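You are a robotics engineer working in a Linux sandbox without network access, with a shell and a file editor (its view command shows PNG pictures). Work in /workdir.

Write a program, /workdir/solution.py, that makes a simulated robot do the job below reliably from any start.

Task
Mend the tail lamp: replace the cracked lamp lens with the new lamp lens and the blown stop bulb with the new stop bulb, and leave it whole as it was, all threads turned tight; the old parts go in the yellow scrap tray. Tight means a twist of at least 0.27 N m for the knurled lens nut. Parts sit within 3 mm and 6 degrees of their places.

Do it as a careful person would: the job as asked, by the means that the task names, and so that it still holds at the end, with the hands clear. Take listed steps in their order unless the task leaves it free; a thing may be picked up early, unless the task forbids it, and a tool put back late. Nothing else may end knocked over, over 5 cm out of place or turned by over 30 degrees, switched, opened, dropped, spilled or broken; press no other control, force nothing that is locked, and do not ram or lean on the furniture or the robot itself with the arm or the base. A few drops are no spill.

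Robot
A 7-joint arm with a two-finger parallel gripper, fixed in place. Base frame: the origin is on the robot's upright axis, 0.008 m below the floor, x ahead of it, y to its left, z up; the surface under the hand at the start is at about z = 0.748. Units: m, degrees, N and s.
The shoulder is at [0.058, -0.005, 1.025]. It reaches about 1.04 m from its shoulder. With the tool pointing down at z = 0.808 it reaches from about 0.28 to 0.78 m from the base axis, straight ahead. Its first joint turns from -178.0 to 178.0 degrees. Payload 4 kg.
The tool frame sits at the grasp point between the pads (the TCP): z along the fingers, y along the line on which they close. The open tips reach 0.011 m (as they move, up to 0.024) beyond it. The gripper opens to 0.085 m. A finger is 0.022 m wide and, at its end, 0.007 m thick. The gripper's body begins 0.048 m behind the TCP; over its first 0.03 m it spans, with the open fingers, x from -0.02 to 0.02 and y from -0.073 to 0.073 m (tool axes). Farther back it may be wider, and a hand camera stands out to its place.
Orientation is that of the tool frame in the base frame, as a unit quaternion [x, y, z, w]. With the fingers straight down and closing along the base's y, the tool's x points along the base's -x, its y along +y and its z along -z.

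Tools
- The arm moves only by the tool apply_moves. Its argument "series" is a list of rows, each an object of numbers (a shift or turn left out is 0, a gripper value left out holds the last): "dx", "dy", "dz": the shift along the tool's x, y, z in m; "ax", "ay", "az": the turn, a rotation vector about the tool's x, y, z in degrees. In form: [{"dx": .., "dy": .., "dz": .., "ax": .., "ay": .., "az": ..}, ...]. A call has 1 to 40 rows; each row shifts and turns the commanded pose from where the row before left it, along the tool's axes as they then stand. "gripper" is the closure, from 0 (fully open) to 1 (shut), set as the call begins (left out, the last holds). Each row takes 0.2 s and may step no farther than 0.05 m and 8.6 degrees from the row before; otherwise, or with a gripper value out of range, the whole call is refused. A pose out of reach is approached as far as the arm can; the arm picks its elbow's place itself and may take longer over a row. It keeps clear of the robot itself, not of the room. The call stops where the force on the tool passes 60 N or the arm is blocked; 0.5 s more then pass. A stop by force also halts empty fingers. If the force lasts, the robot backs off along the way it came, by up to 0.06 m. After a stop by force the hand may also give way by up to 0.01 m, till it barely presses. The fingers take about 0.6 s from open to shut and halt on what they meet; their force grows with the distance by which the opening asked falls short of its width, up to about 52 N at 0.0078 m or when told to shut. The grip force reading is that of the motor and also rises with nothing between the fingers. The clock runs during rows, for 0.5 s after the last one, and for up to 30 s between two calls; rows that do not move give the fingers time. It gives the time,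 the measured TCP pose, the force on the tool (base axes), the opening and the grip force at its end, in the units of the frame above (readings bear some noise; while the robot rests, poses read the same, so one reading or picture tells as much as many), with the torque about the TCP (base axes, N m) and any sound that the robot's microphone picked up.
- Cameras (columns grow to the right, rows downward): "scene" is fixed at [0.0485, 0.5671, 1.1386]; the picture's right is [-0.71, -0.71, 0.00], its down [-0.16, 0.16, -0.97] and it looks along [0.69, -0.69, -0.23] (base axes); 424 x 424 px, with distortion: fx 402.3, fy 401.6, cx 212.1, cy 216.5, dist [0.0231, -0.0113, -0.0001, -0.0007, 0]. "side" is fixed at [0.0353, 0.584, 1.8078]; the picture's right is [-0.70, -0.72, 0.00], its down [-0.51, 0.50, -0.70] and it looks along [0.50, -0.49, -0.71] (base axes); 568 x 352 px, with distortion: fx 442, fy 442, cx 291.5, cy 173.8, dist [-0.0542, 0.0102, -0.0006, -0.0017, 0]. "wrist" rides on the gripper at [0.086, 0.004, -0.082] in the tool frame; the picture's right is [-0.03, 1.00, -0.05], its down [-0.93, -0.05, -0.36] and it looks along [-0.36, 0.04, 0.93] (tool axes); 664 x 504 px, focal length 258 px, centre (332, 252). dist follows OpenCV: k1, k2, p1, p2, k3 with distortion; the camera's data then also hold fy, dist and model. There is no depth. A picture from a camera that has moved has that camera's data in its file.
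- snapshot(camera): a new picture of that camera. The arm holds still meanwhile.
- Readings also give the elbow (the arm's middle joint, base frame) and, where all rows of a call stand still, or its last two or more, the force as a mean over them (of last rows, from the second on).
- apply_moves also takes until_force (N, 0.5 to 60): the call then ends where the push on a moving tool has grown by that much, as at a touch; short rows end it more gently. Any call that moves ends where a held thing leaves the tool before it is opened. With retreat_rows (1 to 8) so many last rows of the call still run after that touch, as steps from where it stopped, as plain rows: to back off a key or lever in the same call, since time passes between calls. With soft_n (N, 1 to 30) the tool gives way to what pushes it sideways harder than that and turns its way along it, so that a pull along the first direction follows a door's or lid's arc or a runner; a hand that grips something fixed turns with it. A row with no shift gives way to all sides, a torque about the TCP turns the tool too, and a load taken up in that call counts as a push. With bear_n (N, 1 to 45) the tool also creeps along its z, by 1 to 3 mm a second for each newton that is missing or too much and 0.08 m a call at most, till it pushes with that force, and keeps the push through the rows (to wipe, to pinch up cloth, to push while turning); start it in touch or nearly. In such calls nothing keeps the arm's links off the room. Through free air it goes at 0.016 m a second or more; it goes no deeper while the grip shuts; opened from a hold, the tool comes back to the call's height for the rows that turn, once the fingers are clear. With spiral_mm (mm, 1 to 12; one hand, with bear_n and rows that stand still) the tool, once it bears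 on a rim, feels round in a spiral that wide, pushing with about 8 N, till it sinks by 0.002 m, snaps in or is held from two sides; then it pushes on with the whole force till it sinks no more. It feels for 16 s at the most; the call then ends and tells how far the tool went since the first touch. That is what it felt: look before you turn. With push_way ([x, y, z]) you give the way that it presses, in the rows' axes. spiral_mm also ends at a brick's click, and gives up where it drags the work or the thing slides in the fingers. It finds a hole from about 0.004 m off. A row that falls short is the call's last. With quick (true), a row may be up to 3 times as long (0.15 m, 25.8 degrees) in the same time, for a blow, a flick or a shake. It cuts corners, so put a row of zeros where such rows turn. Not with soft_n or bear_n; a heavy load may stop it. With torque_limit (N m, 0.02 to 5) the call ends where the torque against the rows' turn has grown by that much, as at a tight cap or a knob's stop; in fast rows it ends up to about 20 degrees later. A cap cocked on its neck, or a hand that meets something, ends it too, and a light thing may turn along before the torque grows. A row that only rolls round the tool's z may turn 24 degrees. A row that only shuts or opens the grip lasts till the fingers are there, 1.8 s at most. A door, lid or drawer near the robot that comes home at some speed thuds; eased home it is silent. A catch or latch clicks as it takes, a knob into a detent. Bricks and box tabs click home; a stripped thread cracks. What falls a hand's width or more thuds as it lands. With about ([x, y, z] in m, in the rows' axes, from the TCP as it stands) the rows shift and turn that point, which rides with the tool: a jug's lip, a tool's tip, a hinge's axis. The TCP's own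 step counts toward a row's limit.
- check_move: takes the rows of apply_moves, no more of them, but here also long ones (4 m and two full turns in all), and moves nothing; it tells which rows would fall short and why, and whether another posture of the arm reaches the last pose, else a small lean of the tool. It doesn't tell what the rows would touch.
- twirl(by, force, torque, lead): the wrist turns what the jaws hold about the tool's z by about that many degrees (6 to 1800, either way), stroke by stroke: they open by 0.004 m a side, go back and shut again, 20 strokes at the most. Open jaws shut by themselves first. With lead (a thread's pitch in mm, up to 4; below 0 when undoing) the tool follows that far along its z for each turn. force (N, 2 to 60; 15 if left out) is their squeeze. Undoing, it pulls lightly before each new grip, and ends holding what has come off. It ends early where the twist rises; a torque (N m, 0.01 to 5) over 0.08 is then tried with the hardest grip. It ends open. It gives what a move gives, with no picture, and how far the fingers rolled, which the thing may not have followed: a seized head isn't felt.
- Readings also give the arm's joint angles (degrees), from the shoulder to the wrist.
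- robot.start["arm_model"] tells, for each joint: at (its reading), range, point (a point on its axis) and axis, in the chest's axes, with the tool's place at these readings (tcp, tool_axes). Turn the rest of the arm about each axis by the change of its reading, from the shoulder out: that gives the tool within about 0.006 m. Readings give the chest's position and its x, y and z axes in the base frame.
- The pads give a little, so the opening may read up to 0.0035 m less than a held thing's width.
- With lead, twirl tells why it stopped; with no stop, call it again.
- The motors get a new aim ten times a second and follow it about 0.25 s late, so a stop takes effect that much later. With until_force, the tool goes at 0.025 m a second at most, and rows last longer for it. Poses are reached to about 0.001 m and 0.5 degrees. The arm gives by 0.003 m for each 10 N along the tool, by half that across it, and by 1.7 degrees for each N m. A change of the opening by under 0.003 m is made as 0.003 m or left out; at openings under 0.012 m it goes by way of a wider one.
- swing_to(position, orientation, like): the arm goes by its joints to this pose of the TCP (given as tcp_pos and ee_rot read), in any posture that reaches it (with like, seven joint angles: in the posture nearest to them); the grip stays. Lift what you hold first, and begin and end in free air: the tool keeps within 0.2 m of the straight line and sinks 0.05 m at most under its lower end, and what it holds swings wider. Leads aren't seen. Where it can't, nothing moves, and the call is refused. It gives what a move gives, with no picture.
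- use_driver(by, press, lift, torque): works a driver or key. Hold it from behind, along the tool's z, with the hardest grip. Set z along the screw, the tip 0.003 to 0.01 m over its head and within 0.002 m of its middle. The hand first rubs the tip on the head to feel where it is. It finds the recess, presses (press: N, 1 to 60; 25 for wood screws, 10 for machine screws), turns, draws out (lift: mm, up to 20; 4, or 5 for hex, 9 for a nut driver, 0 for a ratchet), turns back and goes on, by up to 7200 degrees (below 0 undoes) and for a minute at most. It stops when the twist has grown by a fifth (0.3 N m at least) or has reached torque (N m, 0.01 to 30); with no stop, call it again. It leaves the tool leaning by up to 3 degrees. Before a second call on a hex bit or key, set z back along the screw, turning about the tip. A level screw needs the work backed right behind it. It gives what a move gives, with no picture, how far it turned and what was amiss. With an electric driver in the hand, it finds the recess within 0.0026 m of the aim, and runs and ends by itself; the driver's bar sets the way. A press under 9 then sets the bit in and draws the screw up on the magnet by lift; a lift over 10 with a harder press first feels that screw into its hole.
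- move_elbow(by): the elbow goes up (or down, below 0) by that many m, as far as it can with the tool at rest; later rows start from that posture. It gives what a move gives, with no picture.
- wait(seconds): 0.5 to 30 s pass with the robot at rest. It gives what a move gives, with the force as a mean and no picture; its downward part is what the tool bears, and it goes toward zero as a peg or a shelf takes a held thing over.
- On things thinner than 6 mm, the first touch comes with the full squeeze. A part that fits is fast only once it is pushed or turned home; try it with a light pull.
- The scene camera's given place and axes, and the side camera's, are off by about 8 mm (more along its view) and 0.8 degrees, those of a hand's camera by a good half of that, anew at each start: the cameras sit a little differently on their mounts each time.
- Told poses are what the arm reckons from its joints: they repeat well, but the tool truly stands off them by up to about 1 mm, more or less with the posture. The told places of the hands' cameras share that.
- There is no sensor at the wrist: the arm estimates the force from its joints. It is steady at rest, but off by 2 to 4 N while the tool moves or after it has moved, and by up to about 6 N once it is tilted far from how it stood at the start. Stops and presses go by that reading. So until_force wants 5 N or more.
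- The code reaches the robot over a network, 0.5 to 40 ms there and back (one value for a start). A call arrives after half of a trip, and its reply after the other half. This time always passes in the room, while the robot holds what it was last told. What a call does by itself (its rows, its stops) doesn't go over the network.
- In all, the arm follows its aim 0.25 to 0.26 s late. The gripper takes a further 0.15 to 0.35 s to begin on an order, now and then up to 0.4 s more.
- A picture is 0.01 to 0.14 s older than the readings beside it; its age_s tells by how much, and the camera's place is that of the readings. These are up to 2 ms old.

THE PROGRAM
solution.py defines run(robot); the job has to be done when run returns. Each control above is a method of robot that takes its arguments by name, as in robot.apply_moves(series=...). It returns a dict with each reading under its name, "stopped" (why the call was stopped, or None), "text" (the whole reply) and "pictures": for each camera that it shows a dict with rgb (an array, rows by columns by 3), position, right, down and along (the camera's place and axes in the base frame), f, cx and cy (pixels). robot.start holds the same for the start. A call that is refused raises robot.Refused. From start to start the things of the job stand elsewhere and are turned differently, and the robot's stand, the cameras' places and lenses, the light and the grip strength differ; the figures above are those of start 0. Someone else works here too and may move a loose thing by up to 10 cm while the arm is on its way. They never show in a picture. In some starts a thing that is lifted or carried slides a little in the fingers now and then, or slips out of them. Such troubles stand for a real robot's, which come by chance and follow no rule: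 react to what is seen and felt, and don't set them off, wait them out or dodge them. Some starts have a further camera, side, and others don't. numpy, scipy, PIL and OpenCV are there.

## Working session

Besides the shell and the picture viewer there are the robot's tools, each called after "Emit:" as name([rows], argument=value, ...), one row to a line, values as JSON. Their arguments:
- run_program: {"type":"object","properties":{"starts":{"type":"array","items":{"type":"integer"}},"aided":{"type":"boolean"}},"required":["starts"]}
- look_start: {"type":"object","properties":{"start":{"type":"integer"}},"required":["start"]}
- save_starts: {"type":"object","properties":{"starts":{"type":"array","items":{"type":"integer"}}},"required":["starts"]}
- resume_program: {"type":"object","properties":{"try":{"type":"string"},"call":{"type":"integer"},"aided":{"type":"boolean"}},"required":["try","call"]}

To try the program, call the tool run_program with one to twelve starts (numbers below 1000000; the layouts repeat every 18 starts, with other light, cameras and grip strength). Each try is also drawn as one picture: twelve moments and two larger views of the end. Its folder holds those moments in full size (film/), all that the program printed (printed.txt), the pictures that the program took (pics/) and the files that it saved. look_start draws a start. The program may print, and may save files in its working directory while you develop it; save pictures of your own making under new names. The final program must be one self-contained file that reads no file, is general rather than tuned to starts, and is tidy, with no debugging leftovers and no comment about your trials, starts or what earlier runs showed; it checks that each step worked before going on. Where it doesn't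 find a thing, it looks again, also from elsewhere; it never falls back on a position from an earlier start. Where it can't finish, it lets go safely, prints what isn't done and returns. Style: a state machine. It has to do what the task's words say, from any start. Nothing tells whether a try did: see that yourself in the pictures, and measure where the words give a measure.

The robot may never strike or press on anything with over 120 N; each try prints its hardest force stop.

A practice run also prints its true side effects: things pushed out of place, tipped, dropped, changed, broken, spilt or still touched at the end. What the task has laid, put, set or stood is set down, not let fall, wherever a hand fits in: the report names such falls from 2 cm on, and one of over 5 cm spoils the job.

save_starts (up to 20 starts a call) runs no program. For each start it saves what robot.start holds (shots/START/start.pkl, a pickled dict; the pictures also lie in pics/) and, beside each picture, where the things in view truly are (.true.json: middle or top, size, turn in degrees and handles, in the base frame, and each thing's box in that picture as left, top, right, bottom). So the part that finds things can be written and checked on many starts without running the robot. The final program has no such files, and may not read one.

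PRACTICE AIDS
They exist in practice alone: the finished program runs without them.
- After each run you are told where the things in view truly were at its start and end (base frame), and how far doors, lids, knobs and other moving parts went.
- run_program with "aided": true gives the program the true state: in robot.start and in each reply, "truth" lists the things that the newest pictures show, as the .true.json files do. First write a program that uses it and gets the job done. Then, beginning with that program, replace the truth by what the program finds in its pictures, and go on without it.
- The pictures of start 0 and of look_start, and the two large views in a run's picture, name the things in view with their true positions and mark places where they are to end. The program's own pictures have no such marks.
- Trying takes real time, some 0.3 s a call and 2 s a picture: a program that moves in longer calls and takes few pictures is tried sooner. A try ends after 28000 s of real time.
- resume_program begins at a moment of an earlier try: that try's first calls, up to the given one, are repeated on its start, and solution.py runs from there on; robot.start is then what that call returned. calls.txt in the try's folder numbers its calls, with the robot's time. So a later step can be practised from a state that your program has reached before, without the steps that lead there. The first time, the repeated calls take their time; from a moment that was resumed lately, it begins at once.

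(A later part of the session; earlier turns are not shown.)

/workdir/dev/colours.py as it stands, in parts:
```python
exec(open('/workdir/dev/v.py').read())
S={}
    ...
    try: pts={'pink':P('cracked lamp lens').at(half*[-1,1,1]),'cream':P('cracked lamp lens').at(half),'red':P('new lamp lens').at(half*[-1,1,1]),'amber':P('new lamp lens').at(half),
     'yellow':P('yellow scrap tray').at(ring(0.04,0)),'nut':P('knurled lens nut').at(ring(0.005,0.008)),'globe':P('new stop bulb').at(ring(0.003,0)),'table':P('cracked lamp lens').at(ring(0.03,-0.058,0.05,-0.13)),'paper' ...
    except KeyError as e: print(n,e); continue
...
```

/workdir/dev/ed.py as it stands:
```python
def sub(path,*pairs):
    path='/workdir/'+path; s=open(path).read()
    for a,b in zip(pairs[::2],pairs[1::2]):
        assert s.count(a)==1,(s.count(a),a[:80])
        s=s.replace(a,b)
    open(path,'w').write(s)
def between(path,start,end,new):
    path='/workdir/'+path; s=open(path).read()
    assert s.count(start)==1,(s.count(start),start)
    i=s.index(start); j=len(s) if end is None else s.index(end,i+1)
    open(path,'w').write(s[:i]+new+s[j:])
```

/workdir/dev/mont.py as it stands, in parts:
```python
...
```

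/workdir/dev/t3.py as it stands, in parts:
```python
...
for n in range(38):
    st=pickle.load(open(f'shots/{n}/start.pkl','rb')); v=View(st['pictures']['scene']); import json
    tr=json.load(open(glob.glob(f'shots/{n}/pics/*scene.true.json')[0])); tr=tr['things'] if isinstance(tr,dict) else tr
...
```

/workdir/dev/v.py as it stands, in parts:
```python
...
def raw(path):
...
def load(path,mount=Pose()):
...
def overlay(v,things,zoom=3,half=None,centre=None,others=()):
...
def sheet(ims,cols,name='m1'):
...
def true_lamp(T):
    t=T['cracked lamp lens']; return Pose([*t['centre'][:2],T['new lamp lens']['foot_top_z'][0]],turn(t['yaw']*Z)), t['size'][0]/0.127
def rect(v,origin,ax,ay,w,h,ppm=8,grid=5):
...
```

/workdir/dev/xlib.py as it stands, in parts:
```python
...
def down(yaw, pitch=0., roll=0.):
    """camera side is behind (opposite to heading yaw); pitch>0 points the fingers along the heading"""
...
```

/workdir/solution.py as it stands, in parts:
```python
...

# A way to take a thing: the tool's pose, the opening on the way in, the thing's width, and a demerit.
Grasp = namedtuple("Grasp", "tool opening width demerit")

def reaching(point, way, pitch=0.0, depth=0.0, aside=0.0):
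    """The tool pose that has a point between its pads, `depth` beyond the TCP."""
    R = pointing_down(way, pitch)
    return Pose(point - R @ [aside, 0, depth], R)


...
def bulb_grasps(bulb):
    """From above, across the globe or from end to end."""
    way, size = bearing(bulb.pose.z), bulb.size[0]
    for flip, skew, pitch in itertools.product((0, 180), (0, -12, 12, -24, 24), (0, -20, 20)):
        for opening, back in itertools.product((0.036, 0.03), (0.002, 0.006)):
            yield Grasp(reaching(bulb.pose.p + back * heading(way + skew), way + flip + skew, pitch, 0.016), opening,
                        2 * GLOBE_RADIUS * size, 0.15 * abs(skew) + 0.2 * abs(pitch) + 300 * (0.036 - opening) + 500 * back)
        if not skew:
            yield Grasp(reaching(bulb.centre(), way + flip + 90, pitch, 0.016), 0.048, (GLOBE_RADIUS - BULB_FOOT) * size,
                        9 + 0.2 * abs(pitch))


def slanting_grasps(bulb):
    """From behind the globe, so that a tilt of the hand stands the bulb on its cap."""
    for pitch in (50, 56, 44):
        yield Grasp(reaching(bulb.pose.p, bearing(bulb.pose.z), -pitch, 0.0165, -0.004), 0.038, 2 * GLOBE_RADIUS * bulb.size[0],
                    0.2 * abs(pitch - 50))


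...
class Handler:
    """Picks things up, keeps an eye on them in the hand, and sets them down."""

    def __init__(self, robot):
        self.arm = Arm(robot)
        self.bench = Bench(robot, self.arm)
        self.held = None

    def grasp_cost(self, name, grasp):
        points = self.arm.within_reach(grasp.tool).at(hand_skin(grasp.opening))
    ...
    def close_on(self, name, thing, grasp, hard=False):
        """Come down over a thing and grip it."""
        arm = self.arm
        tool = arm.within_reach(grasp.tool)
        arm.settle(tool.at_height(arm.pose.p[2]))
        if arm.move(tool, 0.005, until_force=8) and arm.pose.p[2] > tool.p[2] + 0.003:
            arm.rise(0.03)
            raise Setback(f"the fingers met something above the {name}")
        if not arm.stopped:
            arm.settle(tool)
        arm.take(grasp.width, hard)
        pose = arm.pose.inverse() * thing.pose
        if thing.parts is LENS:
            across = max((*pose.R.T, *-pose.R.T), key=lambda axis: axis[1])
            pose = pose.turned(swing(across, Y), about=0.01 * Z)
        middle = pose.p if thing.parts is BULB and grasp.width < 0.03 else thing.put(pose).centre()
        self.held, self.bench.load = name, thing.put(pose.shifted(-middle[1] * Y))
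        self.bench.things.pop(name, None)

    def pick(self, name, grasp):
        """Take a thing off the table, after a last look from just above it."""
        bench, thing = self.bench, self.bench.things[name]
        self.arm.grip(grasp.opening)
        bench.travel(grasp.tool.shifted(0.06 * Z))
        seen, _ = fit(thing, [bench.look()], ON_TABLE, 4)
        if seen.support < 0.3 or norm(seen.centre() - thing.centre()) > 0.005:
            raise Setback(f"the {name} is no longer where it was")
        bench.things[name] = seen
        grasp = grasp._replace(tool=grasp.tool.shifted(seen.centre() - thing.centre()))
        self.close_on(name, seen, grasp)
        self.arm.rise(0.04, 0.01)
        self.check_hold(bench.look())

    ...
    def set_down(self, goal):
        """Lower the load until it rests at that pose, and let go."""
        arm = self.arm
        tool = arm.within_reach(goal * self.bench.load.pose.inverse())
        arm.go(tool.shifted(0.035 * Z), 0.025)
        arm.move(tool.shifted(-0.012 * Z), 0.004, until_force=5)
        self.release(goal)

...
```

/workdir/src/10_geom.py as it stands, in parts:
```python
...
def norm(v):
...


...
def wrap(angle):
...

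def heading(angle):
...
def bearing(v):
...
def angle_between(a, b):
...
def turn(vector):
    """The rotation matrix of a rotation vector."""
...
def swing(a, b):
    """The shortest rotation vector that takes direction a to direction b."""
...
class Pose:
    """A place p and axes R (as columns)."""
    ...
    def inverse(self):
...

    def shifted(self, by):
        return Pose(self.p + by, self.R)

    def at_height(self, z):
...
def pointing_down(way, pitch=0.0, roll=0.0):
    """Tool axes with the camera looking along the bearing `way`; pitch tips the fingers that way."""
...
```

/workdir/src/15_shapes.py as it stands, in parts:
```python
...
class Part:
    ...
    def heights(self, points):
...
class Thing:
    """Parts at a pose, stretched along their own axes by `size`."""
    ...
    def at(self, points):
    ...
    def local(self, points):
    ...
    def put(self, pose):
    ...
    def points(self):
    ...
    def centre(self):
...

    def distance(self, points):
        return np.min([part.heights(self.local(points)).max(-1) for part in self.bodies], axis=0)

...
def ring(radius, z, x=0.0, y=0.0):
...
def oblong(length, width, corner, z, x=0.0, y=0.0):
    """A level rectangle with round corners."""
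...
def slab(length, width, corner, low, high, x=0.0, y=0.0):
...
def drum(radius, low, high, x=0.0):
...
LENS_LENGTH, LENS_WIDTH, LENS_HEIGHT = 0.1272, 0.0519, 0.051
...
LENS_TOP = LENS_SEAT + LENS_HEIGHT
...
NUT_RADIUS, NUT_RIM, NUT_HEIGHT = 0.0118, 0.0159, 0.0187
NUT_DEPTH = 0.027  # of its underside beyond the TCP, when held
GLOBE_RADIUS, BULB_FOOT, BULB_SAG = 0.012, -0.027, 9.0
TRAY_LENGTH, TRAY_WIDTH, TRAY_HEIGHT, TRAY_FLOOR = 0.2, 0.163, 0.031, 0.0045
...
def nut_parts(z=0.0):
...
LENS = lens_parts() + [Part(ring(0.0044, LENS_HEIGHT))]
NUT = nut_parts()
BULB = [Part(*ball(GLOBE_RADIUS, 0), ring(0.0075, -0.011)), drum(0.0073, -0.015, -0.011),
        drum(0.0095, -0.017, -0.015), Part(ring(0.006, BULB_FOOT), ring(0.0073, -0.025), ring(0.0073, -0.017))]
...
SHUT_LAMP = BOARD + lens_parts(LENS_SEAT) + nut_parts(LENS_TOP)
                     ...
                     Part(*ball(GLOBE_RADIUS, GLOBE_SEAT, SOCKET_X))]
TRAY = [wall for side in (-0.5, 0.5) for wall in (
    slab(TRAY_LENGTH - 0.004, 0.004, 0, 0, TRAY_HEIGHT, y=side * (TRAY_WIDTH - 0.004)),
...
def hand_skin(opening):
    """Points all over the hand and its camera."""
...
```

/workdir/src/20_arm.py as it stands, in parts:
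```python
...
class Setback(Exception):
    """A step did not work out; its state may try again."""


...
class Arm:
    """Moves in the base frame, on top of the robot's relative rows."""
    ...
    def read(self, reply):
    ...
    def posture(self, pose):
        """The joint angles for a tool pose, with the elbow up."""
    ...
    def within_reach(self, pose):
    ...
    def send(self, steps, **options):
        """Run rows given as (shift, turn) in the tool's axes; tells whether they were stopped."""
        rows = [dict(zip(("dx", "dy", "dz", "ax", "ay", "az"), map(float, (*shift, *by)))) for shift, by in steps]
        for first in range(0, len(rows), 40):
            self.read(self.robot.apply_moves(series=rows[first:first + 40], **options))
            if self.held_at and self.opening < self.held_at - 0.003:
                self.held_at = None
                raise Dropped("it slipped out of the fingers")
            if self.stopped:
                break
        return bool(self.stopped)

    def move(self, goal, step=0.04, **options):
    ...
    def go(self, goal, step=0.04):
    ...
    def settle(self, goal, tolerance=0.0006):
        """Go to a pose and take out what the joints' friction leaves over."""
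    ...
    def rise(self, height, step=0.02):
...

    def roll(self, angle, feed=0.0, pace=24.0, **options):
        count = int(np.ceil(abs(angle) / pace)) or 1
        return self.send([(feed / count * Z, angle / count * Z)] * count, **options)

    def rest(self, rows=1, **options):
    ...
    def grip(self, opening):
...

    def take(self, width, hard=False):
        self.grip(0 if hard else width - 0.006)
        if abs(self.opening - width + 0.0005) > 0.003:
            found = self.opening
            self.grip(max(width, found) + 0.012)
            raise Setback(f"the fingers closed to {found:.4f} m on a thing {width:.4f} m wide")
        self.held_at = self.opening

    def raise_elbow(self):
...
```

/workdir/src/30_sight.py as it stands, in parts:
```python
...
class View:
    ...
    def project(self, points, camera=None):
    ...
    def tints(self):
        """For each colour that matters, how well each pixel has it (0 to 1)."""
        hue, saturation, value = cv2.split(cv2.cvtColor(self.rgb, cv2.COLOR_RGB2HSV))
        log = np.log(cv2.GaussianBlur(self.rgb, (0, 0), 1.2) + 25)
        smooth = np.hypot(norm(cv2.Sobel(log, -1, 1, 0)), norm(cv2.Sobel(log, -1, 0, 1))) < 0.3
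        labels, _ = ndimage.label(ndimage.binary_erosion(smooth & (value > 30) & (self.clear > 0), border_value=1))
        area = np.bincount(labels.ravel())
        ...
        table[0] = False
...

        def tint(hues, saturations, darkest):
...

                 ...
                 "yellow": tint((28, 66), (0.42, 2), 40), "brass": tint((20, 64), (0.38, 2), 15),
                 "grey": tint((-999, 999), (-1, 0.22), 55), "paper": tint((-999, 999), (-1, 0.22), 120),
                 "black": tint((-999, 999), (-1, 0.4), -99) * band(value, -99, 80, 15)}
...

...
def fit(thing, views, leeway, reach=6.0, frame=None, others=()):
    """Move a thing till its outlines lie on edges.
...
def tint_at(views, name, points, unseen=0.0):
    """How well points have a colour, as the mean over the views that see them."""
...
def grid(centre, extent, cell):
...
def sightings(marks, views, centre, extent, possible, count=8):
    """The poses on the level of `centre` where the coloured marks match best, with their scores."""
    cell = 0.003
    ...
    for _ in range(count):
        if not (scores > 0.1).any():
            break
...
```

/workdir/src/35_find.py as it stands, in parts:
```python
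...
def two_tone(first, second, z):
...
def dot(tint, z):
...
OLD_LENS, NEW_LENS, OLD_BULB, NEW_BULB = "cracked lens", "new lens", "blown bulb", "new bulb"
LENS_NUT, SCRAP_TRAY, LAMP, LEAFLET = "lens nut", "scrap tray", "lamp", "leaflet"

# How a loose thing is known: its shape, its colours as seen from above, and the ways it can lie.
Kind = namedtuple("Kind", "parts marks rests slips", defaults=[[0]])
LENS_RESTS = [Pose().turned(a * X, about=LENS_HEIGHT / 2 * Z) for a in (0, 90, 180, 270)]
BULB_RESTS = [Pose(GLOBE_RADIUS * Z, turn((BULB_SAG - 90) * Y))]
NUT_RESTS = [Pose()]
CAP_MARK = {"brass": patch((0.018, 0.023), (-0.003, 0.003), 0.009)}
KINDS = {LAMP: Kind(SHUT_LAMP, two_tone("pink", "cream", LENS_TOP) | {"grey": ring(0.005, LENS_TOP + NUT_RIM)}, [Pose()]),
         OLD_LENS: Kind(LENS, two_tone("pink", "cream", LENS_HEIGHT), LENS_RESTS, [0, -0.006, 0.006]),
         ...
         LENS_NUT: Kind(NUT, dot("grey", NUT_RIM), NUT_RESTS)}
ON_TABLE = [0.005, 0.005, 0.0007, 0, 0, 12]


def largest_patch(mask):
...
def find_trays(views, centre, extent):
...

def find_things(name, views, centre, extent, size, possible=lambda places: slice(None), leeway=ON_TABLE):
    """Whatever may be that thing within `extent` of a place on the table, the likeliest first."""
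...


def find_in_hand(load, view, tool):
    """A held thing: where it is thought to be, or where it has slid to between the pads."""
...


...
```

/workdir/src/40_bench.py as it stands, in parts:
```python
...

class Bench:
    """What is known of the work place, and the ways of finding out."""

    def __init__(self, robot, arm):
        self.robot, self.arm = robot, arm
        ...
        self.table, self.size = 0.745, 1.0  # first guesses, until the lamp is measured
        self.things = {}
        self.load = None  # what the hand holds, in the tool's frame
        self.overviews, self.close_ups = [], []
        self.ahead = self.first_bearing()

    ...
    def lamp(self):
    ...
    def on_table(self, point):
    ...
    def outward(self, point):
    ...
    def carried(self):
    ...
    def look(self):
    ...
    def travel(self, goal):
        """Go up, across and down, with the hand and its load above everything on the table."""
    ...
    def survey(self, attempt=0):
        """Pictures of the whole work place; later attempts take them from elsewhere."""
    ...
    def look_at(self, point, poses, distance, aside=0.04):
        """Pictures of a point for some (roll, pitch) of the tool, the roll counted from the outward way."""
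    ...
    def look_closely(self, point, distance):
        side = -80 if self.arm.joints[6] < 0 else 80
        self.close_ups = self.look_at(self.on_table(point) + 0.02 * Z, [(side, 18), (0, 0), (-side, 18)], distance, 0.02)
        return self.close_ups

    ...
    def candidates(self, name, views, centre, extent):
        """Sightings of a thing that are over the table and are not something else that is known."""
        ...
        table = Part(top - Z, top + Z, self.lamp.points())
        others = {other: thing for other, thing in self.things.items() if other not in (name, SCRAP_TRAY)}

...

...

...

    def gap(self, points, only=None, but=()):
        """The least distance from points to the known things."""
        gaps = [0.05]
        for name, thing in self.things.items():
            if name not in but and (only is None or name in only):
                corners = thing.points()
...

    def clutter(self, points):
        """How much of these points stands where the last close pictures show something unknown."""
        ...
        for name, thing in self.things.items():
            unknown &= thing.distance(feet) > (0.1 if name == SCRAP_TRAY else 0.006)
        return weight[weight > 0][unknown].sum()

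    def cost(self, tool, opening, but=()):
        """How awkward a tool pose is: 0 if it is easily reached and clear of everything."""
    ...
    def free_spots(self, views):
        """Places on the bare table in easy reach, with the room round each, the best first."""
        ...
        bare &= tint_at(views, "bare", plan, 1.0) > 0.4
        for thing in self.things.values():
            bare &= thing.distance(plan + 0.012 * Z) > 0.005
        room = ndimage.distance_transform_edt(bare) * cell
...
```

```bash
cd /workdir && grep -l "grille" shots/10*/pics/*.true.json; python - <<'E'
import glob,json
for f in glob.glob('/workdir/shots/10*/pics/*.true.json'):
    j=json.load(open(f)); j=j if isinstance(j,list) else j.get('things',j)
    for t in j:
        if 'grille' in t['name'] or 'leaflet' in t['name']: print(f,t)
exec(open('dev/ed.py').read())
sub('src/35_find.py','''KINDS = {LAMP: Kind(SHUT_LAMP, two_tone("pink", "cream", LENS_TOP) | {"grey": ring(0.005, LENS_TOP + NUT_RIM)}, [Pose()]),''',
'''LAMP_MARKS = two_tone("pink", "cream", LENS_TOP) | dot("grey", LENS_TOP + NUT_RIM) | {"bare": oblong(0.24, 0.15, 0.07, 0)[::2]}
KINDS = {LAMP: Kind(SHUT_LAMP, LAMP_MARKS, [Pose()]),''')
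sub('src/30_sight.py','"paper": tint((-999, 999), (-1, 0.22), 120)','"paper": tint((-999, 999), (-1, 0.28), 120)')
E
OMP_NUM_THREADS=1 OPENBLAS_NUM_THREADS=1 python dev/t6.py 018 019 020 | cut -c1-150
```

```text
shots/1002/pics/000_scene.true.json
shots/1002/pics/000_side.true.json
shots/1002/pics/000_wrist.true.json
/workdir/shots/1002/pics/000_wrist.true.json {'name': 'medium grille slat', 'centre': [0.443, 0.617, 0.766], 'size': [0.005, 0.147, 0.023], 'yaw': -85.0, 'tilt': 0, 'foot_top_z': [0.754, 0.777], 'box': [559, 80, 606, 199]}
/workdir/shots/1002/pics/000_side.true.json {'name': 'medium grille slat', 'centre': [0.443, 0.617, 0.766], 'size': [0.005, 0.147, 0.023], 'yaw': -85.0, 'tilt': 0, 'foot_top_z': [0.754, 0.777]}
/workdir/shots/1002/pics/000_scene.true.json {'name': 'medium grille slat', 'centre': [0.443, 0.617, 0.766], 'size': [0.005, 0.147, 0.023], 'yaw': -85.0, 'tilt': 0, 'foot_top_z': [0.754, 0.777]}
/workdir/shots/1013/pics/000_wrist.true.json {'name': 'leaflet', 'centre': [0.758, 0.524, 0.876], 'size': [0.427, 0.196, 0.27], 'yaw': -41.0, 'tilt': 0, 'foot_top_z': [0.741, 1.011], 'box': [347, 247, 664, 504]}
/workdir/shots/1013/pics/000_side.true.json {'name': 'leaflet', 'centre': [0.758, 0.524, 0.876], 'size': [0.427, 0.196, 0.27], 'yaw': -41.0, 'tilt': 0, 'foot_top_z': [0.741, 1.011], 'box': [141, 51, 276, 210]}
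/workdir/shots/1013/pics/000_scene.true.json {'name': 'leaflet', 'centre': [0.758, 0.524, 0.876], 'size': [0.427, 0.196, 0.27], 'yaw': -41.0, 'tilt': 0, 'foot_top_z': [0.741, 1.011], 'box': [36, 87, 226, 256]}
018_start0 lamp:7(0.71,0.67,t0,y1) tray:4(0.66,1.00) lens:1(0.86,0.95,t0,y-0),50(0.41,0.41) bulb:2(0.55,0.66),270(0.26,0.11) 6s
018_start6 lamp:1(0.72,0.53,t0,y-0),303(0.15,0.13) tray:4(0.37,1.00) lens:2(0.46,0.93,t0,y2),9(0.40,0.65) bulb:5(0.33,0.45),118(0.21,0.12) 11s
019_start38 lamp:2(0.45,0.63,t0,y0),196(0.16,0.10) tray:1(0.58,1.00) lens:0(0.87,0.95,t0,y-0) bulb:1(0.46,0.79),305(0.17,0.11) 4s
019_start39 lamp:2(0.68,0.28,t0,y0) tray:3(0.61,1.00) lens:3(0.63,0.95,t0,y1),12(0.38,0.31) bulb:3(0.54,0.70) 6s
019_start40 lamp:8(0.53,0.59,t0,y-0),210(0.12,0.16) tray:8(0.38,1.00) lens:1(0.83,0.96,t0,y0),15(0.60,0.25) bulb:2(0.47,0.81),396(0.27,0.20) 6s
019_start41 lamp:2(0.78,0.61,t0,y1) tray:3(0.64,1.00) lens:2(0.86,0.96,t0,y0),52(0.39,0.46) bulb:3(0.46,0.67),434(0.26,0.25) 6s
019_start42 lamp:1(0.69,0.47,t0,y-0),300(0.14,0.13) tray:1(0.58,1.00) lens:1(0.77,0.97,t0,y0),69(0.17,0.51) bulb:1(0.50,0.77),472(0.30,0.31) 7s
019_start43 lamp:6(0.50,0.32,t0,y1) tray:3(0.46,1.00) lens:4(0.43,0.96,t0,y-2),4(0.43,0.68) bulb:3(0.31,0.56),510(0.20,0.25) 9s
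020_start44 lamp:5(0.51,0.54,t0,y-0) tray:3(0.55,1.00) lens:2(0.86,0.41,t0,y0),51(0.24,0.12) bulb:1(0.47,0.69),340(0.20,0.15) 5s
020_start45 lamp:9(0.67,0.30,t0,y0) tray:4(0.56,1.00) lens:4(0.75,0.83,t0,y1),6(0.60,0.30) bulb:1(0.50,0.68),592(0.24,0.19) 6s
020_start46 lamp:2(0.66,0.56,t0,y0) tray:0(0.60,1.00) lens:1(0.78,0.95,t0,y0),37(0.20,0.28) bulb:2(0.39,0.52) 5s
020_start47 lamp:5(0.72,0.25,t0,y-0) tray:3(0.51,1.00) lens:1(0.87,0.95,t0,y-1) bulb:1(0.47,0.78),462(0.22,0.12) 4s
020_start48 lamp:4(0.80,0.64,t0,y-0) tray:6(0.64,1.00) lens:3(0.67,0.96,t0,y0),55(0.28,0.46) bulb:2(0.56,0.68) 5s
020_start49 lamp:3(0.76,0.59,t0,y-0) tray:4(0.58,1.00) lens:2(0.88,0.96,t0,y0),49(0.44,0.23) bulb:1(0.53,0.59),382(0.23,0.28) 6s
020_start50 lamp:4(0.66,0.60,t0,y1) tray:1(0.57,1.00) lens:2(0.85,0.95,t0,y-0),15(0.52,0.27) bulb:0(0.40,0.63),470(0.21,0.28) 5s
020_start51 lamp:4(0.75,0.45,t0,y0),41(0.11,0.12) tray:1(0.67,1.00) lens:1(0.86,0.95,t0,y-1),53(0.40,0.39) bulb:2(0.54,0.74),532(0.20,0.17) 6s
020_start52 lamp:3(0.66,0.69,t0,y-0),251(0.14,0.12) tray:1(0.52,1.00) lens:1(0.89,0.95,t0,y0),52(0.42,0.45) bulb:1(0.49,0.74),463(0.20,0.37) 6s
020_start53 lamp:4(0.73,0.51,t0,y-0),278(0.16,0.11) tray:2(0.61,1.00) lens:1(0.80,0.97,t0,y0),1(0.68,0.25) bulb:1(0.51,0.84),511(0.10,0.11) 6s
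020_start54 lamp:7(0.58,0.35,t0,y0),263(0.10,0.11) tray:1(0.48,1.00) lens:2(0.81,0.95,t0,y-0),49(0.38,0.39) bulb:2(0.48,0.64),218(0.19,0.16) 6s
020_start55 lamp:4(0.55,0.63,t0,y-1),179(0.14,0.11) tray:3(0.55,1.00) lens:1(0.84,0.95,t0,y0),30(0.46,0.29) bulb:3(0.45,0.66),364(0.22,0.22) 6s
```

```bash
cd /workdir && python dev/mont.py m1 2 1 - shots/1002/pics/000_wrist.png && python -c "
import json
for t in json.load(open('shots/1002/pics/000_side.true.json')): print(t)"
```

```text
time_s
things
```

View /workdir/shots/1002/pics/000_wrist.png

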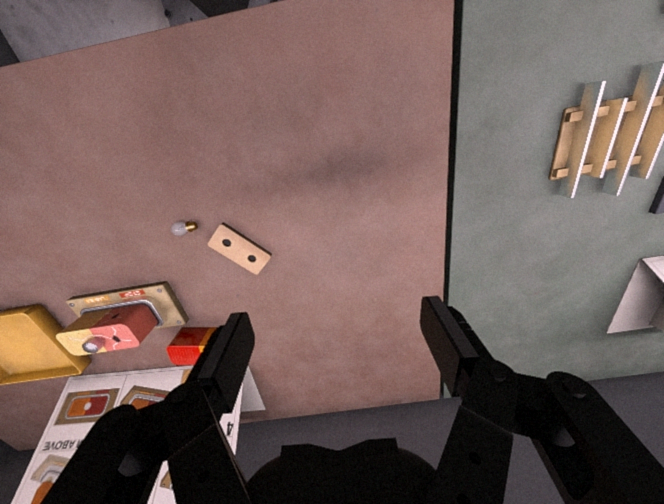

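```bash
cd /workdir && python - <<'E'
exec(open('dev/ed.py').read())
sub('src/30_sight.py','(scores > 0.1).any()','(scores > 0.07).any()')
sub('src/15_shapes.py','NUT = nut_parts()','NUT = nut_parts() + [drum(0.0079, 0, 0.0046)]')
exec(open('dev/v.py').read())
vs=[load(f'/workdir/runs/019_start39/x_0{n}',Pose(*raw('/workdir/runs/019_start39/x_032')['mount'])) for n in (32,33,34)]
t=vs[0].T['knurled lens nut']; print(t, vs[0].d['table'], vs[0].d['size'])
res=[]; t0=time.time()
for tilt in (0,50,90,180):
    for yaw in range(0,360,45) if tilt%180 else [0]:
        n=Thing(NUT,Pose(R=turn(yaw*Z)@turn(tilt*Y)),vs[0].d['size']); n=n.put(n.pose.shifted(np.array([*t['centre'][:2],vs[0].d['table']])-[*n.centre()[:2],n.points()[:,2].min()]))
        f=fit(n,vs,[0.005,0.005,0.0007,0,0,20],4,Pose(n.centre()))[0]; res.append((f.support,tilt,yaw,f))
res.sort(key=lambda r:-r[0]); print(time.time()-t0)
for r in res[:8]: print(round(r[0],2),round(r[3].evidence),r[1],r[2],round(bearing(r[3].pose.z)),(r[3].centre()-t['centre'])*1000)
sheet([overlay(v,[],330,26,v.project(res[0][3].centre())) for v in vs]+[overlay(v,[res[0][3]],330,26,v.project(res[0][3].centre())) for v in vs],3)
# first_bearing on all shots
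import json
class R: pass
e=[]
for d in glob.glob('shots/*'):
    r=R(); r.start=pickle.load(open(d+'/start.pkl','rb')); a=Arm(r); b=Bench(r,a)
    T={t['name']:t for f in glob.glob(d+'/pics/*.true.json') for t in json.load(open(f))['things']}
    e.append(round(wrap(b.ahead-b.outward(np.array(T['cracked lamp lens']['centre'])))))
print(sorted(e))
E
```

```text
{'name': 'knurled lens nut', 'centre': [0.472, -0.221, 0.742], 'size': [0.023, 0.023, 0.018], 'yaw': 63.0, 'tilt': 50, 'foot_top_z': [0.725, 0.76]} 0.730021706694219 0.9693728870912834
0.7542517185211182
0.53 43 50 90 95 [ 0.009  -1.6202  0.3219]
0.52 41 50 135 96 [ 0.0218 -1.6324  0.2997]
0.46 33 50 315 -31 [-1.0644 -0.4971 -0.0974]
0.45 31 50 0 -24 [-1.2415 -0.598  -0.3717]
0.42 27 50 45 52 [-1.296  -1.6774 -0.1038]
0.4 27 180 0 6 [-1.0398 -0.7264 -2.6735]
0.4 24 0 0 0 [-0.7807 -1.1863 -2.8404]
0.34 18 50 270 -90 [-0.2148 -0.2021 -0.3706]
[-8, -7, -7, -7, -6, -6, -6, -5, -5, -5, -5, -5, -4, -4, -4, -4, -4, -3, -3, -3, -3, -3, -3, -3, -3, -3, -3, -2, -2, -2, -2, -2, -2, -1, -1, -1, -1, -1, -1, -1, -1, 0, 0, 0, 0, 0, 0, 0, 0, 1, 1, 1, 1, 1, 2, 2, 3, 4]
```

View /workdir/pics/m1.png

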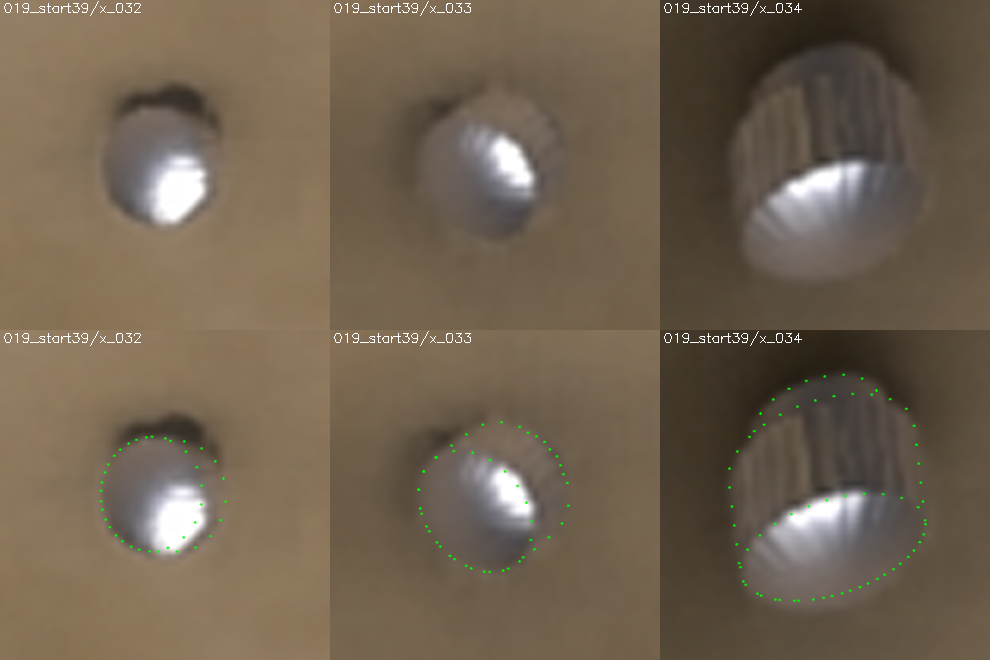

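```bash
cd /workdir && cp -r src /tmp/src_020 && python - <<'E'
exec(open('dev/ed.py').read())
sub('src/15_shapes.py',
'''    def distance(self, points):''','''    def resting(self, R):
        """The pose with these axes in which it stands on the level of the origin, its middle over it."""
        turned = self.put(Pose(R=R))
        return Pose(-np.array([*turned.centre()[:2], turned.points()[:, 2].min()]), R)

    def tilt(self):
        return angle_between(self.pose.z, Z)

    def distance(self, points):''',
'''TRAY = [wall for side in (-0.5, 0.5) for wall in (''','''TRAY = [slab(TRAY_LENGTH - 0.007, TRAY_WIDTH - 0.007, 0, 0, TRAY_FLOOR)] + [wall for side in (-0.5, 0.5) for wall in (''')
sub('src/10_geom.py','''    def shifted(self, by):''','''    def axis_nearest(self, direction):
        return max((*self.R.T, *-self.R.T), key=lambda axis: axis @ direction)

    def shifted(self, by):''')
sub('src/20_arm.py',
'''    """A step did not work out; its state may try again."""
''','''    """A step did not work out. The job goes on with the state `then`, or tries the same one again."""

    def __init__(self, what, then=None):
        super().__init__(what)
        self.then = then
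''',
'''            if self.held_at and self.opening < self.held_at - 0.003:''','''            if self.held_at and (self.opening < self.held_at - 0.003 or "left the tool" in str(self.stopped)):''',
'''    def roll(self, angle,''','''    def touch_down(self, height, slack, beyond=0.012):
        """Sink till something is met; tells whether that was no more than `slack` above the height."""
        for _ in range(2):
            self.move(self.pose.at_height(height - beyond), 0.004, until_force=6)
            if self.pose.p[2] < height + slack:
                return True
        return False

    def roll(self, angle,''',
'''    def take(self, width, hard=False):
        self.grip(0 if hard else width - 0.006)
''','''    def take(self, width, force=None):
        """Grip a thing: moderately, or with as much of that force as the gripper has."""
        self.grip(0 if force else width - 0.006)
''',
'''        self.held_at = self.opening
''','''        if force and self.squeeze > force + 10:
            self.grip(self.opening - 0.0025 - 0.0053 * force / self.squeeze)
        self.held_at = self.opening
''')
between('src/35_find.py','LENS_RESTS =','CAP_MARK =','''LENS_RESTS = [Thing(LENS, Pose()).resting(turn(a * X)) for a in (0, 90, 180, 270)]
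BULB_RESTS = [Pose(GLOBE_RADIUS * Z, turn(yaw * Z) @ turn((BULB_SAG - 90) * Y)) for yaw in range(0, 360, 45)] + [Pose(-BULB_FOOT * Z)]
NUT_RESTS = [Thing(NUT, Pose()).resting(turn(yaw * Z) @ turn(tilt * Y))
             for tilt in (0, 50, 90, 180) for yaw in range(0, 360, 60 if tilt % 180 else 360)]
''')
sub('src/35_find.py','''ON_TABLE = [0.005, 0.005, 0.0007, 0, 0, 12]
''','''ON_TABLE = [0.005, 0.005, 0.0007, 0, 0, 12]
LOOSE = [0.005, 0.005, 0.005, 12, 12, 12]
''','''its colours as seen from above, and the ways it can lie.''','''its colours as seen from above, and the ways it can lie, the usual one first.''')
between('src/35_find.py','def find_things(','def find_in_hand','''def likeness(thing):
    return thing.support * thing.score ** 0.5


def find_things(name, views, centre, extent, size, possible=lambda places: slice(None), leeway=ON_TABLE, others=()):
    """Whatever may be that thing within `extent` of a place and on its level, the likeliest first."""
    if name == SCRAP_TRAY:
        return find_trays(views, centre, extent)
    kind, found = KINDS[name], []
    for pose, score in sightings(kind.marks, views, centre, extent, possible):
        if any(thing.support > 0.6 and norm((thing.centre() - pose.p)[:2]) < 0.03 for thing in found):
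            continue
        starts = [Thing(kind.parts, pose * Pose(rest.p * size + slip * X, rest.R), size) for rest in kind.rests for slip in kind.slips]
        fits = [fit(start, views, leeway, frame=Pose(start.centre()), others=others)[0] for start in starts]
        best = max(fits, key=lambda thing: thing.evidence * (1.15 if angle_between(thing.pose.z, starts[0].pose.z) < 25 else 1))
        best.score = score
        found.append(best)
    return sorted(found, key=likeness, reverse=True)


''')
sub('src/40_bench.py','''        self.things = {}
''','''        self.things = {}
        self.strays = set()  # things that may have come to lie on others
''','''thing.distance(feet) > (0.1 if name == SCRAP_TRAY else 0.006)''','''thing.distance(feet) > 0.008''','''        for name, thing in self.things.items():
            unknown &=''','''        for thing in self.things.values():
            unknown &=''')
between('src/40_bench.py','        others = {other: thing','    def gap(','''        others = [thing for other, thing in self.things.items() if other not in (name, LEAFLET)]

        def possible(places):
            tests = [table.heights(places).max(-1) < 0, *(thing.distance(places + 0.012 * Z) > 0.003 for thing in others)]
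            if LEAFLET in self.things:
                tests.append(self.things[LEAFLET].distance(places) > (0.005 if name in self.strays else 0.02))
            borne = np.any([thing.distance(places - 0.004 * Z) < 0.006 for thing in others], axis=0)
            return np.all(tests, axis=0) & (borne | (places[:, 2] < self.table + 0.001))

        found = find_things(name, views, self.on_table(centre), extent, self.size, possible)
        for level in LEVELS if name in self.strays else ():
            found += find_things(name, views, self.on_table(centre) + level * self.size * Z, extent, self.size, possible, LOOSE)
        return sorted(found, key=likeness, reverse=True)

    def locate(self, name):
        """Find a loose thing from close by: where it was last seen, else anywhere on the table."""
        leads = [self.things.pop(name)] if name in self.things else []
        for attempt in range(4):
            if attempt or not leads:
                leads = self.candidates(name, self.survey(attempt - 1), self.lamp.pose.p, 0.65)[:2]
            for lead in leads:
                for _ in range(2):
                    place = lead.centre()
                    views = self.look_closely(place, 0.07 + 0.7 * norm(np.ptp(lead.points(), axis=0)))
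                    if not (found := self.candidates(name, views, place, 0.14)):
                        break
                    lead = found[0]
                    if likeness(lead) > 0.22 and norm((lead.centre() - place)[:2]) < 0.03:
                        self.things[name] = lead
                        return lead
        raise Setback(f"the {name} is nowhere to be seen")

    def confirm(self, name, views):
        """Whether a thing is still where it was seen; if so, its place is brought up to date."""
        thing = self.things[name]
        seen, _ = fit(thing, views, ON_TABLE, 4, Pose(thing.centre()), [self.carried()])
        if seen.support < 0.3 or norm(seen.centre() - thing.centre()) > 0.005:
            return False
        self.things[name] = seen
        return True

''')
sub('src/40_bench.py','''        self.close_ups = self.look_at(self.on_table(point) + 0.02 * Z, [''','''        point = np.minimum(point, self.on_table(point) + LENS_TOP * Z)
        self.close_ups = self.look_at(point, [''','''bench


class Bench''','''bench

LEVELS = (TRAY_FLOOR, 0.016, 0.036, 0.054, 0.086)  # of the tray, the lamp's board and floor, and the tops of the lenses


class Bench''')
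sub('src/35_find.py',', leeway=ON_TABLE, others=()):',', leeway=ON_TABLE):',', frame=Pose(start.centre()), others=others)',', frame=Pose(start.centre()))')
E
OMP_NUM_THREADS=1 OPENBLAS_NUM_THREADS=1 python dev/t6.py 018 019 | cut -c1-170
```

```text
multiprocessing.pool.RemoteTraceback: 
"""
Traceback (most recent call last):
  File "/workdir/dev/t6.py", line 13, in one
    f=b.candidates(name,b.overviews,b.lamp.pose.p,0.6); out.append(rep(name,f))
  File "<string>", line 827, in candidates
AttributeError: 'Bench' object has no attribute 'strays'
"""

The above exception was the direct cause of the following exception:

Traceback (most recent call last):
  File "/workdir/dev/t6.py", line 19, in <module>
    for r in p.imap(one,run_dirs(sys.argv[1:])): print(r)
             ~~~~~~^^^^^^^^^^^^^^^^^^^^^^^^^^^^
AttributeError: 'Bench' object has no attribute 'strays'
```

```bash
cd /workdir && cat > src/50_handle.py <<'E'
# ---------------------------------------------------------------------------------------- handling

# A way to take a thing: the tool's pose, the opening on the way in, the thing's width, and a demerit.
Grasp = namedtuple("Grasp", "tool opening width demerit")
UPRIGHT = 25.0  # the tilt up to which a thing counts as standing


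def reaching(point, way, pitch=0.0, depth=0.0, aside=0.0):
    """The tool pose that has a point between its pads, `depth` beyond the TCP."""
    R = pointing_down(way, pitch)
    return Pose(point - R @ [aside, 0, depth], R)


def lens_grasps(lens, shifts=(0, -0.018, 0.018)):
    """Across its upper part."""
    up, size = lens.pose.axis_nearest(Z), lens.size[0]
    top = Pose(lens.centre() + LENS_HEIGHT * size / 2 * up, np.array([lens.pose.x, np.cross(up, lens.pose.x), up]).T)
    for flip, pitch, shift, sink in itertools.product((0, 180), (0, -12, 12, -24, 24), shifts, (0.015, 0.009)):
        yield Grasp(top * reaching(shift * X - sink * Z, flip, pitch, 0.01), 0.068, LENS_WIDTH * size,
                    0.25 * abs(pitch) + 300 * abs(shift) + 400 * (0.015 - sink))


def bulb_grasps(bulb):
    """From above, across the globe or from end to end."""
    way, size = bearing(bulb.pose.z), bulb.size[0]
    for flip, skew, pitch in itertools.product((0, 180), (0, -12, 12, -24, 24), (0, -20, 20)):
        for opening, back in itertools.product((0.036, 0.03), (0.002, 0.006)):
            yield Grasp(reaching(bulb.pose.p + back * heading(way + skew), way + flip + skew, pitch, 0.016), opening,
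                        2 * GLOBE_RADIUS * size, 0.15 * abs(skew) + 0.2 * abs(pitch) + 300 * (0.036 - opening) + 500 * back)
        if not skew and abs(bulb.tilt() - 90) < 20:
            yield Grasp(reaching(bulb.centre(), way + flip + 90, pitch, 0.016), 0.048, (GLOBE_RADIUS - BULB_FOOT) * size,
                        9 + 0.2 * abs(pitch))


def slanting_grasps(bulb):
    """From behind the globe, so that a tilt of the hand stands the bulb on its cap."""
    for pitch in (50, 56, 44):
        yield Grasp(reaching(bulb.pose.p, bearing(bulb.pose.z), -pitch, 0.0165, -0.004), 0.038, 2 * GLOBE_RADIUS * bulb.size[0],
                    0.2 * abs(pitch - 50))


def nut_grasps(nut):
    """From above; one that has fallen over is best taken aslant, so that a tilt of the hand rights it."""
    width, all_round = 2 * NUT_RADIUS * nut.size[0], range(0, 360, 15)
    if nut.tilt() < UPRIGHT:
        foot = nut.centre() - NUT_HEIGHT * nut.size[0] / 2 * Z
        yield from (Grasp(reaching(foot, way, depth=NUT_DEPTH), 0.038, width, 0) for way in all_round)
        return
    middle = np.array([*nut.at(0.01 * Z)[:2], nut.points()[:, 2].min() + 0.012])
    for way in all_round if nut.tilt() > 180 - UPRIGHT else [bearing(nut.pose.z)]:
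        for pitch in (50, 35, 20, 0, -20):
            yield Grasp(reaching(middle, way, -pitch, 0.0165, -0.00008 * pitch), 0.038, width, 0.2 * (50 - pitch))
            yield Grasp(reaching(middle, way + 180, pitch, 0.0165, 0.00008 * pitch), 0.038, width, 0.2 * (50 - pitch))


def upright(point, step):
    return [Pose(point, turn(yaw * Z)) for yaw in range(0, 360, step)]


class Handler:
    """Picks things up, keeps an eye on them in the hand, and sets them down."""

    def __init__(self, robot):
        self.arm = Arm(robot)
        self.bench = Bench(robot, self.arm)
        self.held = None

    def grasp_cost(self, name, grasp):
        points = self.arm.within_reach(grasp.tool).at(hand_skin(grasp.opening))
        return (grasp.demerit + self.bench.cost(grasp.tool, grasp.opening, [name]) + self.bench.clutter(points)
                + 0.005 * abs(self.arm.posture(grasp.tool)[6]))

    def best_grasp(self, name, grasps):
        return min(grasps, key=lambda grasp: self.grasp_cost(name, grasp))

    def tool_for(self, goal):
        return goal * self.bench.load.pose.inverse()

    def placing_cost(self, goal):
        tool = self.tool_for(goal)
        return self.bench.cost(tool, round(self.arm.opening + 0.012, 3)) + 0.005 * abs(self.arm.posture(tool)[6])

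    def hover(self, grasp, height):
        self.arm.grip(grasp.opening)
        self.bench.travel(grasp.tool.shifted(height * Z))

    def close_on(self, name, thing, grasp, force=None):
        """Come down over a thing and grip it."""
        arm = self.arm
        tool = arm.within_reach(grasp.tool)
        arm.settle(tool.at_height(arm.pose.p[2]))
        if arm.move(tool, 0.005, until_force=8) and arm.pose.p[2] > tool.p[2] + 0.003:
            arm.rise(0.03)
            raise Setback(f"the fingers met something above the {name}")
        if not arm.stopped:
            arm.settle(tool)
        arm.take(grasp.width, force)
        pose = arm.pose.inverse() * thing.pose
        if thing.parts is LENS:
            pose = pose.turned(swing(pose.axis_nearest(Y), Y), about=0.01 * Z)
        middle = pose.p if thing.parts is BULB and grasp.width < 0.03 else thing.put(pose).centre()
        self.held, self.bench.load = name, thing.put(pose.shifted(-middle[1] * Y))
        self.bench.things.pop(name, None)

    def pick(self, name, grasp):
        """Take up a loose thing, after a last look from just above it."""
        bench = self.bench
        place = bench.things[name].centre()
        self.hover(grasp, 0.06)
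        if not bench.confirm(name, [bench.look()]):
            raise Setback(f"the {name} is no longer where it was")
        thing = bench.things[name]
        self.close_on(name, thing, grasp._replace(tool=grasp.tool.shifted(thing.centre() - place)))
        self.arm.rise(0.04, 0.01)
        if self.check_hold(bench.look()) < 0.25:
            raise Setback(f"the {name} does not sit in the fingers as it should")

    def check_hold(self, view):
        """See how the load sits in the fingers now; tells how well it was made out."""
        seen = find_in_hand(self.bench.carried(), view, self.arm.pose)
        self.bench.load = seen.put(self.arm.pose.inverse() * seen.pose)
        return seen.support

    def part_with_load(self):
        """The load is no longer the hand's; it will be looked for where it was last."""
        if self.held:
            self.bench.things[self.held] = self.bench.carried()
            self.bench.strays.add(self.held)
        self.held = self.bench.load = None

    def release(self):
        self.arm.grip(self.arm.opening + 0.012)
        self.part_with_load()
        self.arm.rise(0.04, 0.015)

    def put_back(self):
        """Lower the load onto whatever is under it, and let go."""
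        self.arm.touch_down(self.arm.pose.p[2] + self.bench.table - self.bench.carried().points()[:, 2].min(), 0.01)
        self.release()

    def set_down(self, goal):
        """Lower the load until it rests at that pose, and let go."""
        arm = self.arm
        tool = arm.within_reach(self.tool_for(goal))
        arm.go(tool.shifted(0.035 * Z), 0.025)
        if not arm.touch_down(tool.p[2], 0.013):
            arm.rise(0.05)
            raise Setback(f"something is in the way under the {self.held}")
        self.release()

    def put_aside(self, rests, room):
        """Set the load down on a free part of the table; rests are (axes, cost of a pose) for the ways it may lie."""
        bench, name, views = self.bench, self.held, []
        for _ in range(4):
            spots = list(itertools.islice(bench.free_spots(views), 8))
            if not spots:
                bench.survey(1)
                continue
            goal = cheapest(((rank + 500 * max(0, room - free) + demerit, bench.load.resting(R).shifted(spot))
                             for rank, (spot, free) in enumerate(spots) for demerit, R in rests),
                            lambda pose: self.placing_cost(pose) + self.retaking_cost(pose))
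            bench.travel(self.tool_for(goal).shifted(0.1 * Z))
            views.append(bench.look())
            self.check_hold(views[-1])
            if tint_at(views, "bare", grid(bench.on_table(goal.p), 0.6 * room, 0.005), 1.0).mean() > 0.9:
                self.set_down(goal)
                bench.strays.remove(name)
                return
        raise Setback(f"there is no free place for the {name}")

    def retaking_cost(self, pose):
        """How awkward it would be to take a lying bulb or nut aslant from that pose, if it rolls a little."""
        grasps = {NEW_BULB: slanting_grasps, LENS_NUT: nut_grasps}.get(self.held)
        if not grasps or angle_between(pose.z, Z) < UPRIGHT:
            return 0
        return sum(self.bench.cost(next(grasps(self.bench.load.put(pose.turned(skew * Z)))).tool, 0.038) for skew in (-25, 25))

    def room_in_tray(self, thing):
        """The least room between a thing and the tray's walls; below 0 if it sticks out."""
        tray = self.bench.things[SCRAP_TRAY]
        inner = tray.size[:2] * [TRAY_LENGTH, TRAY_WIDTH] / 2 - 0.006
        return (inner - np.abs(tray.pose.local(thing.points())[:, :2])).min()

    def tray_places(self, thing):
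        """Poses for a thing on the tray's floor, the same side up, each with a demerit for a close fit."""
        tray = self.bench.things[SCRAP_TRAY]
        level = turn(swing(thing.pose.axis_nearest(Z), Z) * (thing.parts is LENS)) @ thing.pose.R
        rests = [thing.resting(turn((bearing(tray.pose.x) - bearing(level[:, 0]) + yaw) * Z) @ level) for yaw in range(0, 360, 30)]
        for x, y, rest in itertools.product(np.linspace(-0.06, 0.06, 9), np.linspace(-0.045, 0.045, 7), rests):
            laid = thing.put(rest.shifted(tray.pose.at([x, y, TRAY_FLOOR])))
            if (spare := self.room_in_tray(laid)) > 0.005:
                spare = min(spare, self.bench.gap(laid.points(), only=[OLD_LENS] if thing.parts is BULB else []))
                yield 600 * max(0, 0.016 - spare), laid.pose


def cheapest(options, cost):
    """Of (demerit, option) pairs, the option with the least sum of its demerit and its cost."""
    least, best = np.inf, None
    for demerit, option in sorted(options, key=lambda pair: pair[0]):
        if demerit < least and (total := demerit + cost(option)) < least:
            least, best = total, option
    return best


E
sed -i 's/rests are (axes, cost of a pose) for the ways it may lie/rests are (demerit, axes) for the ways it may lie/' src/50_handle.py
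```

```text
(no output)
```

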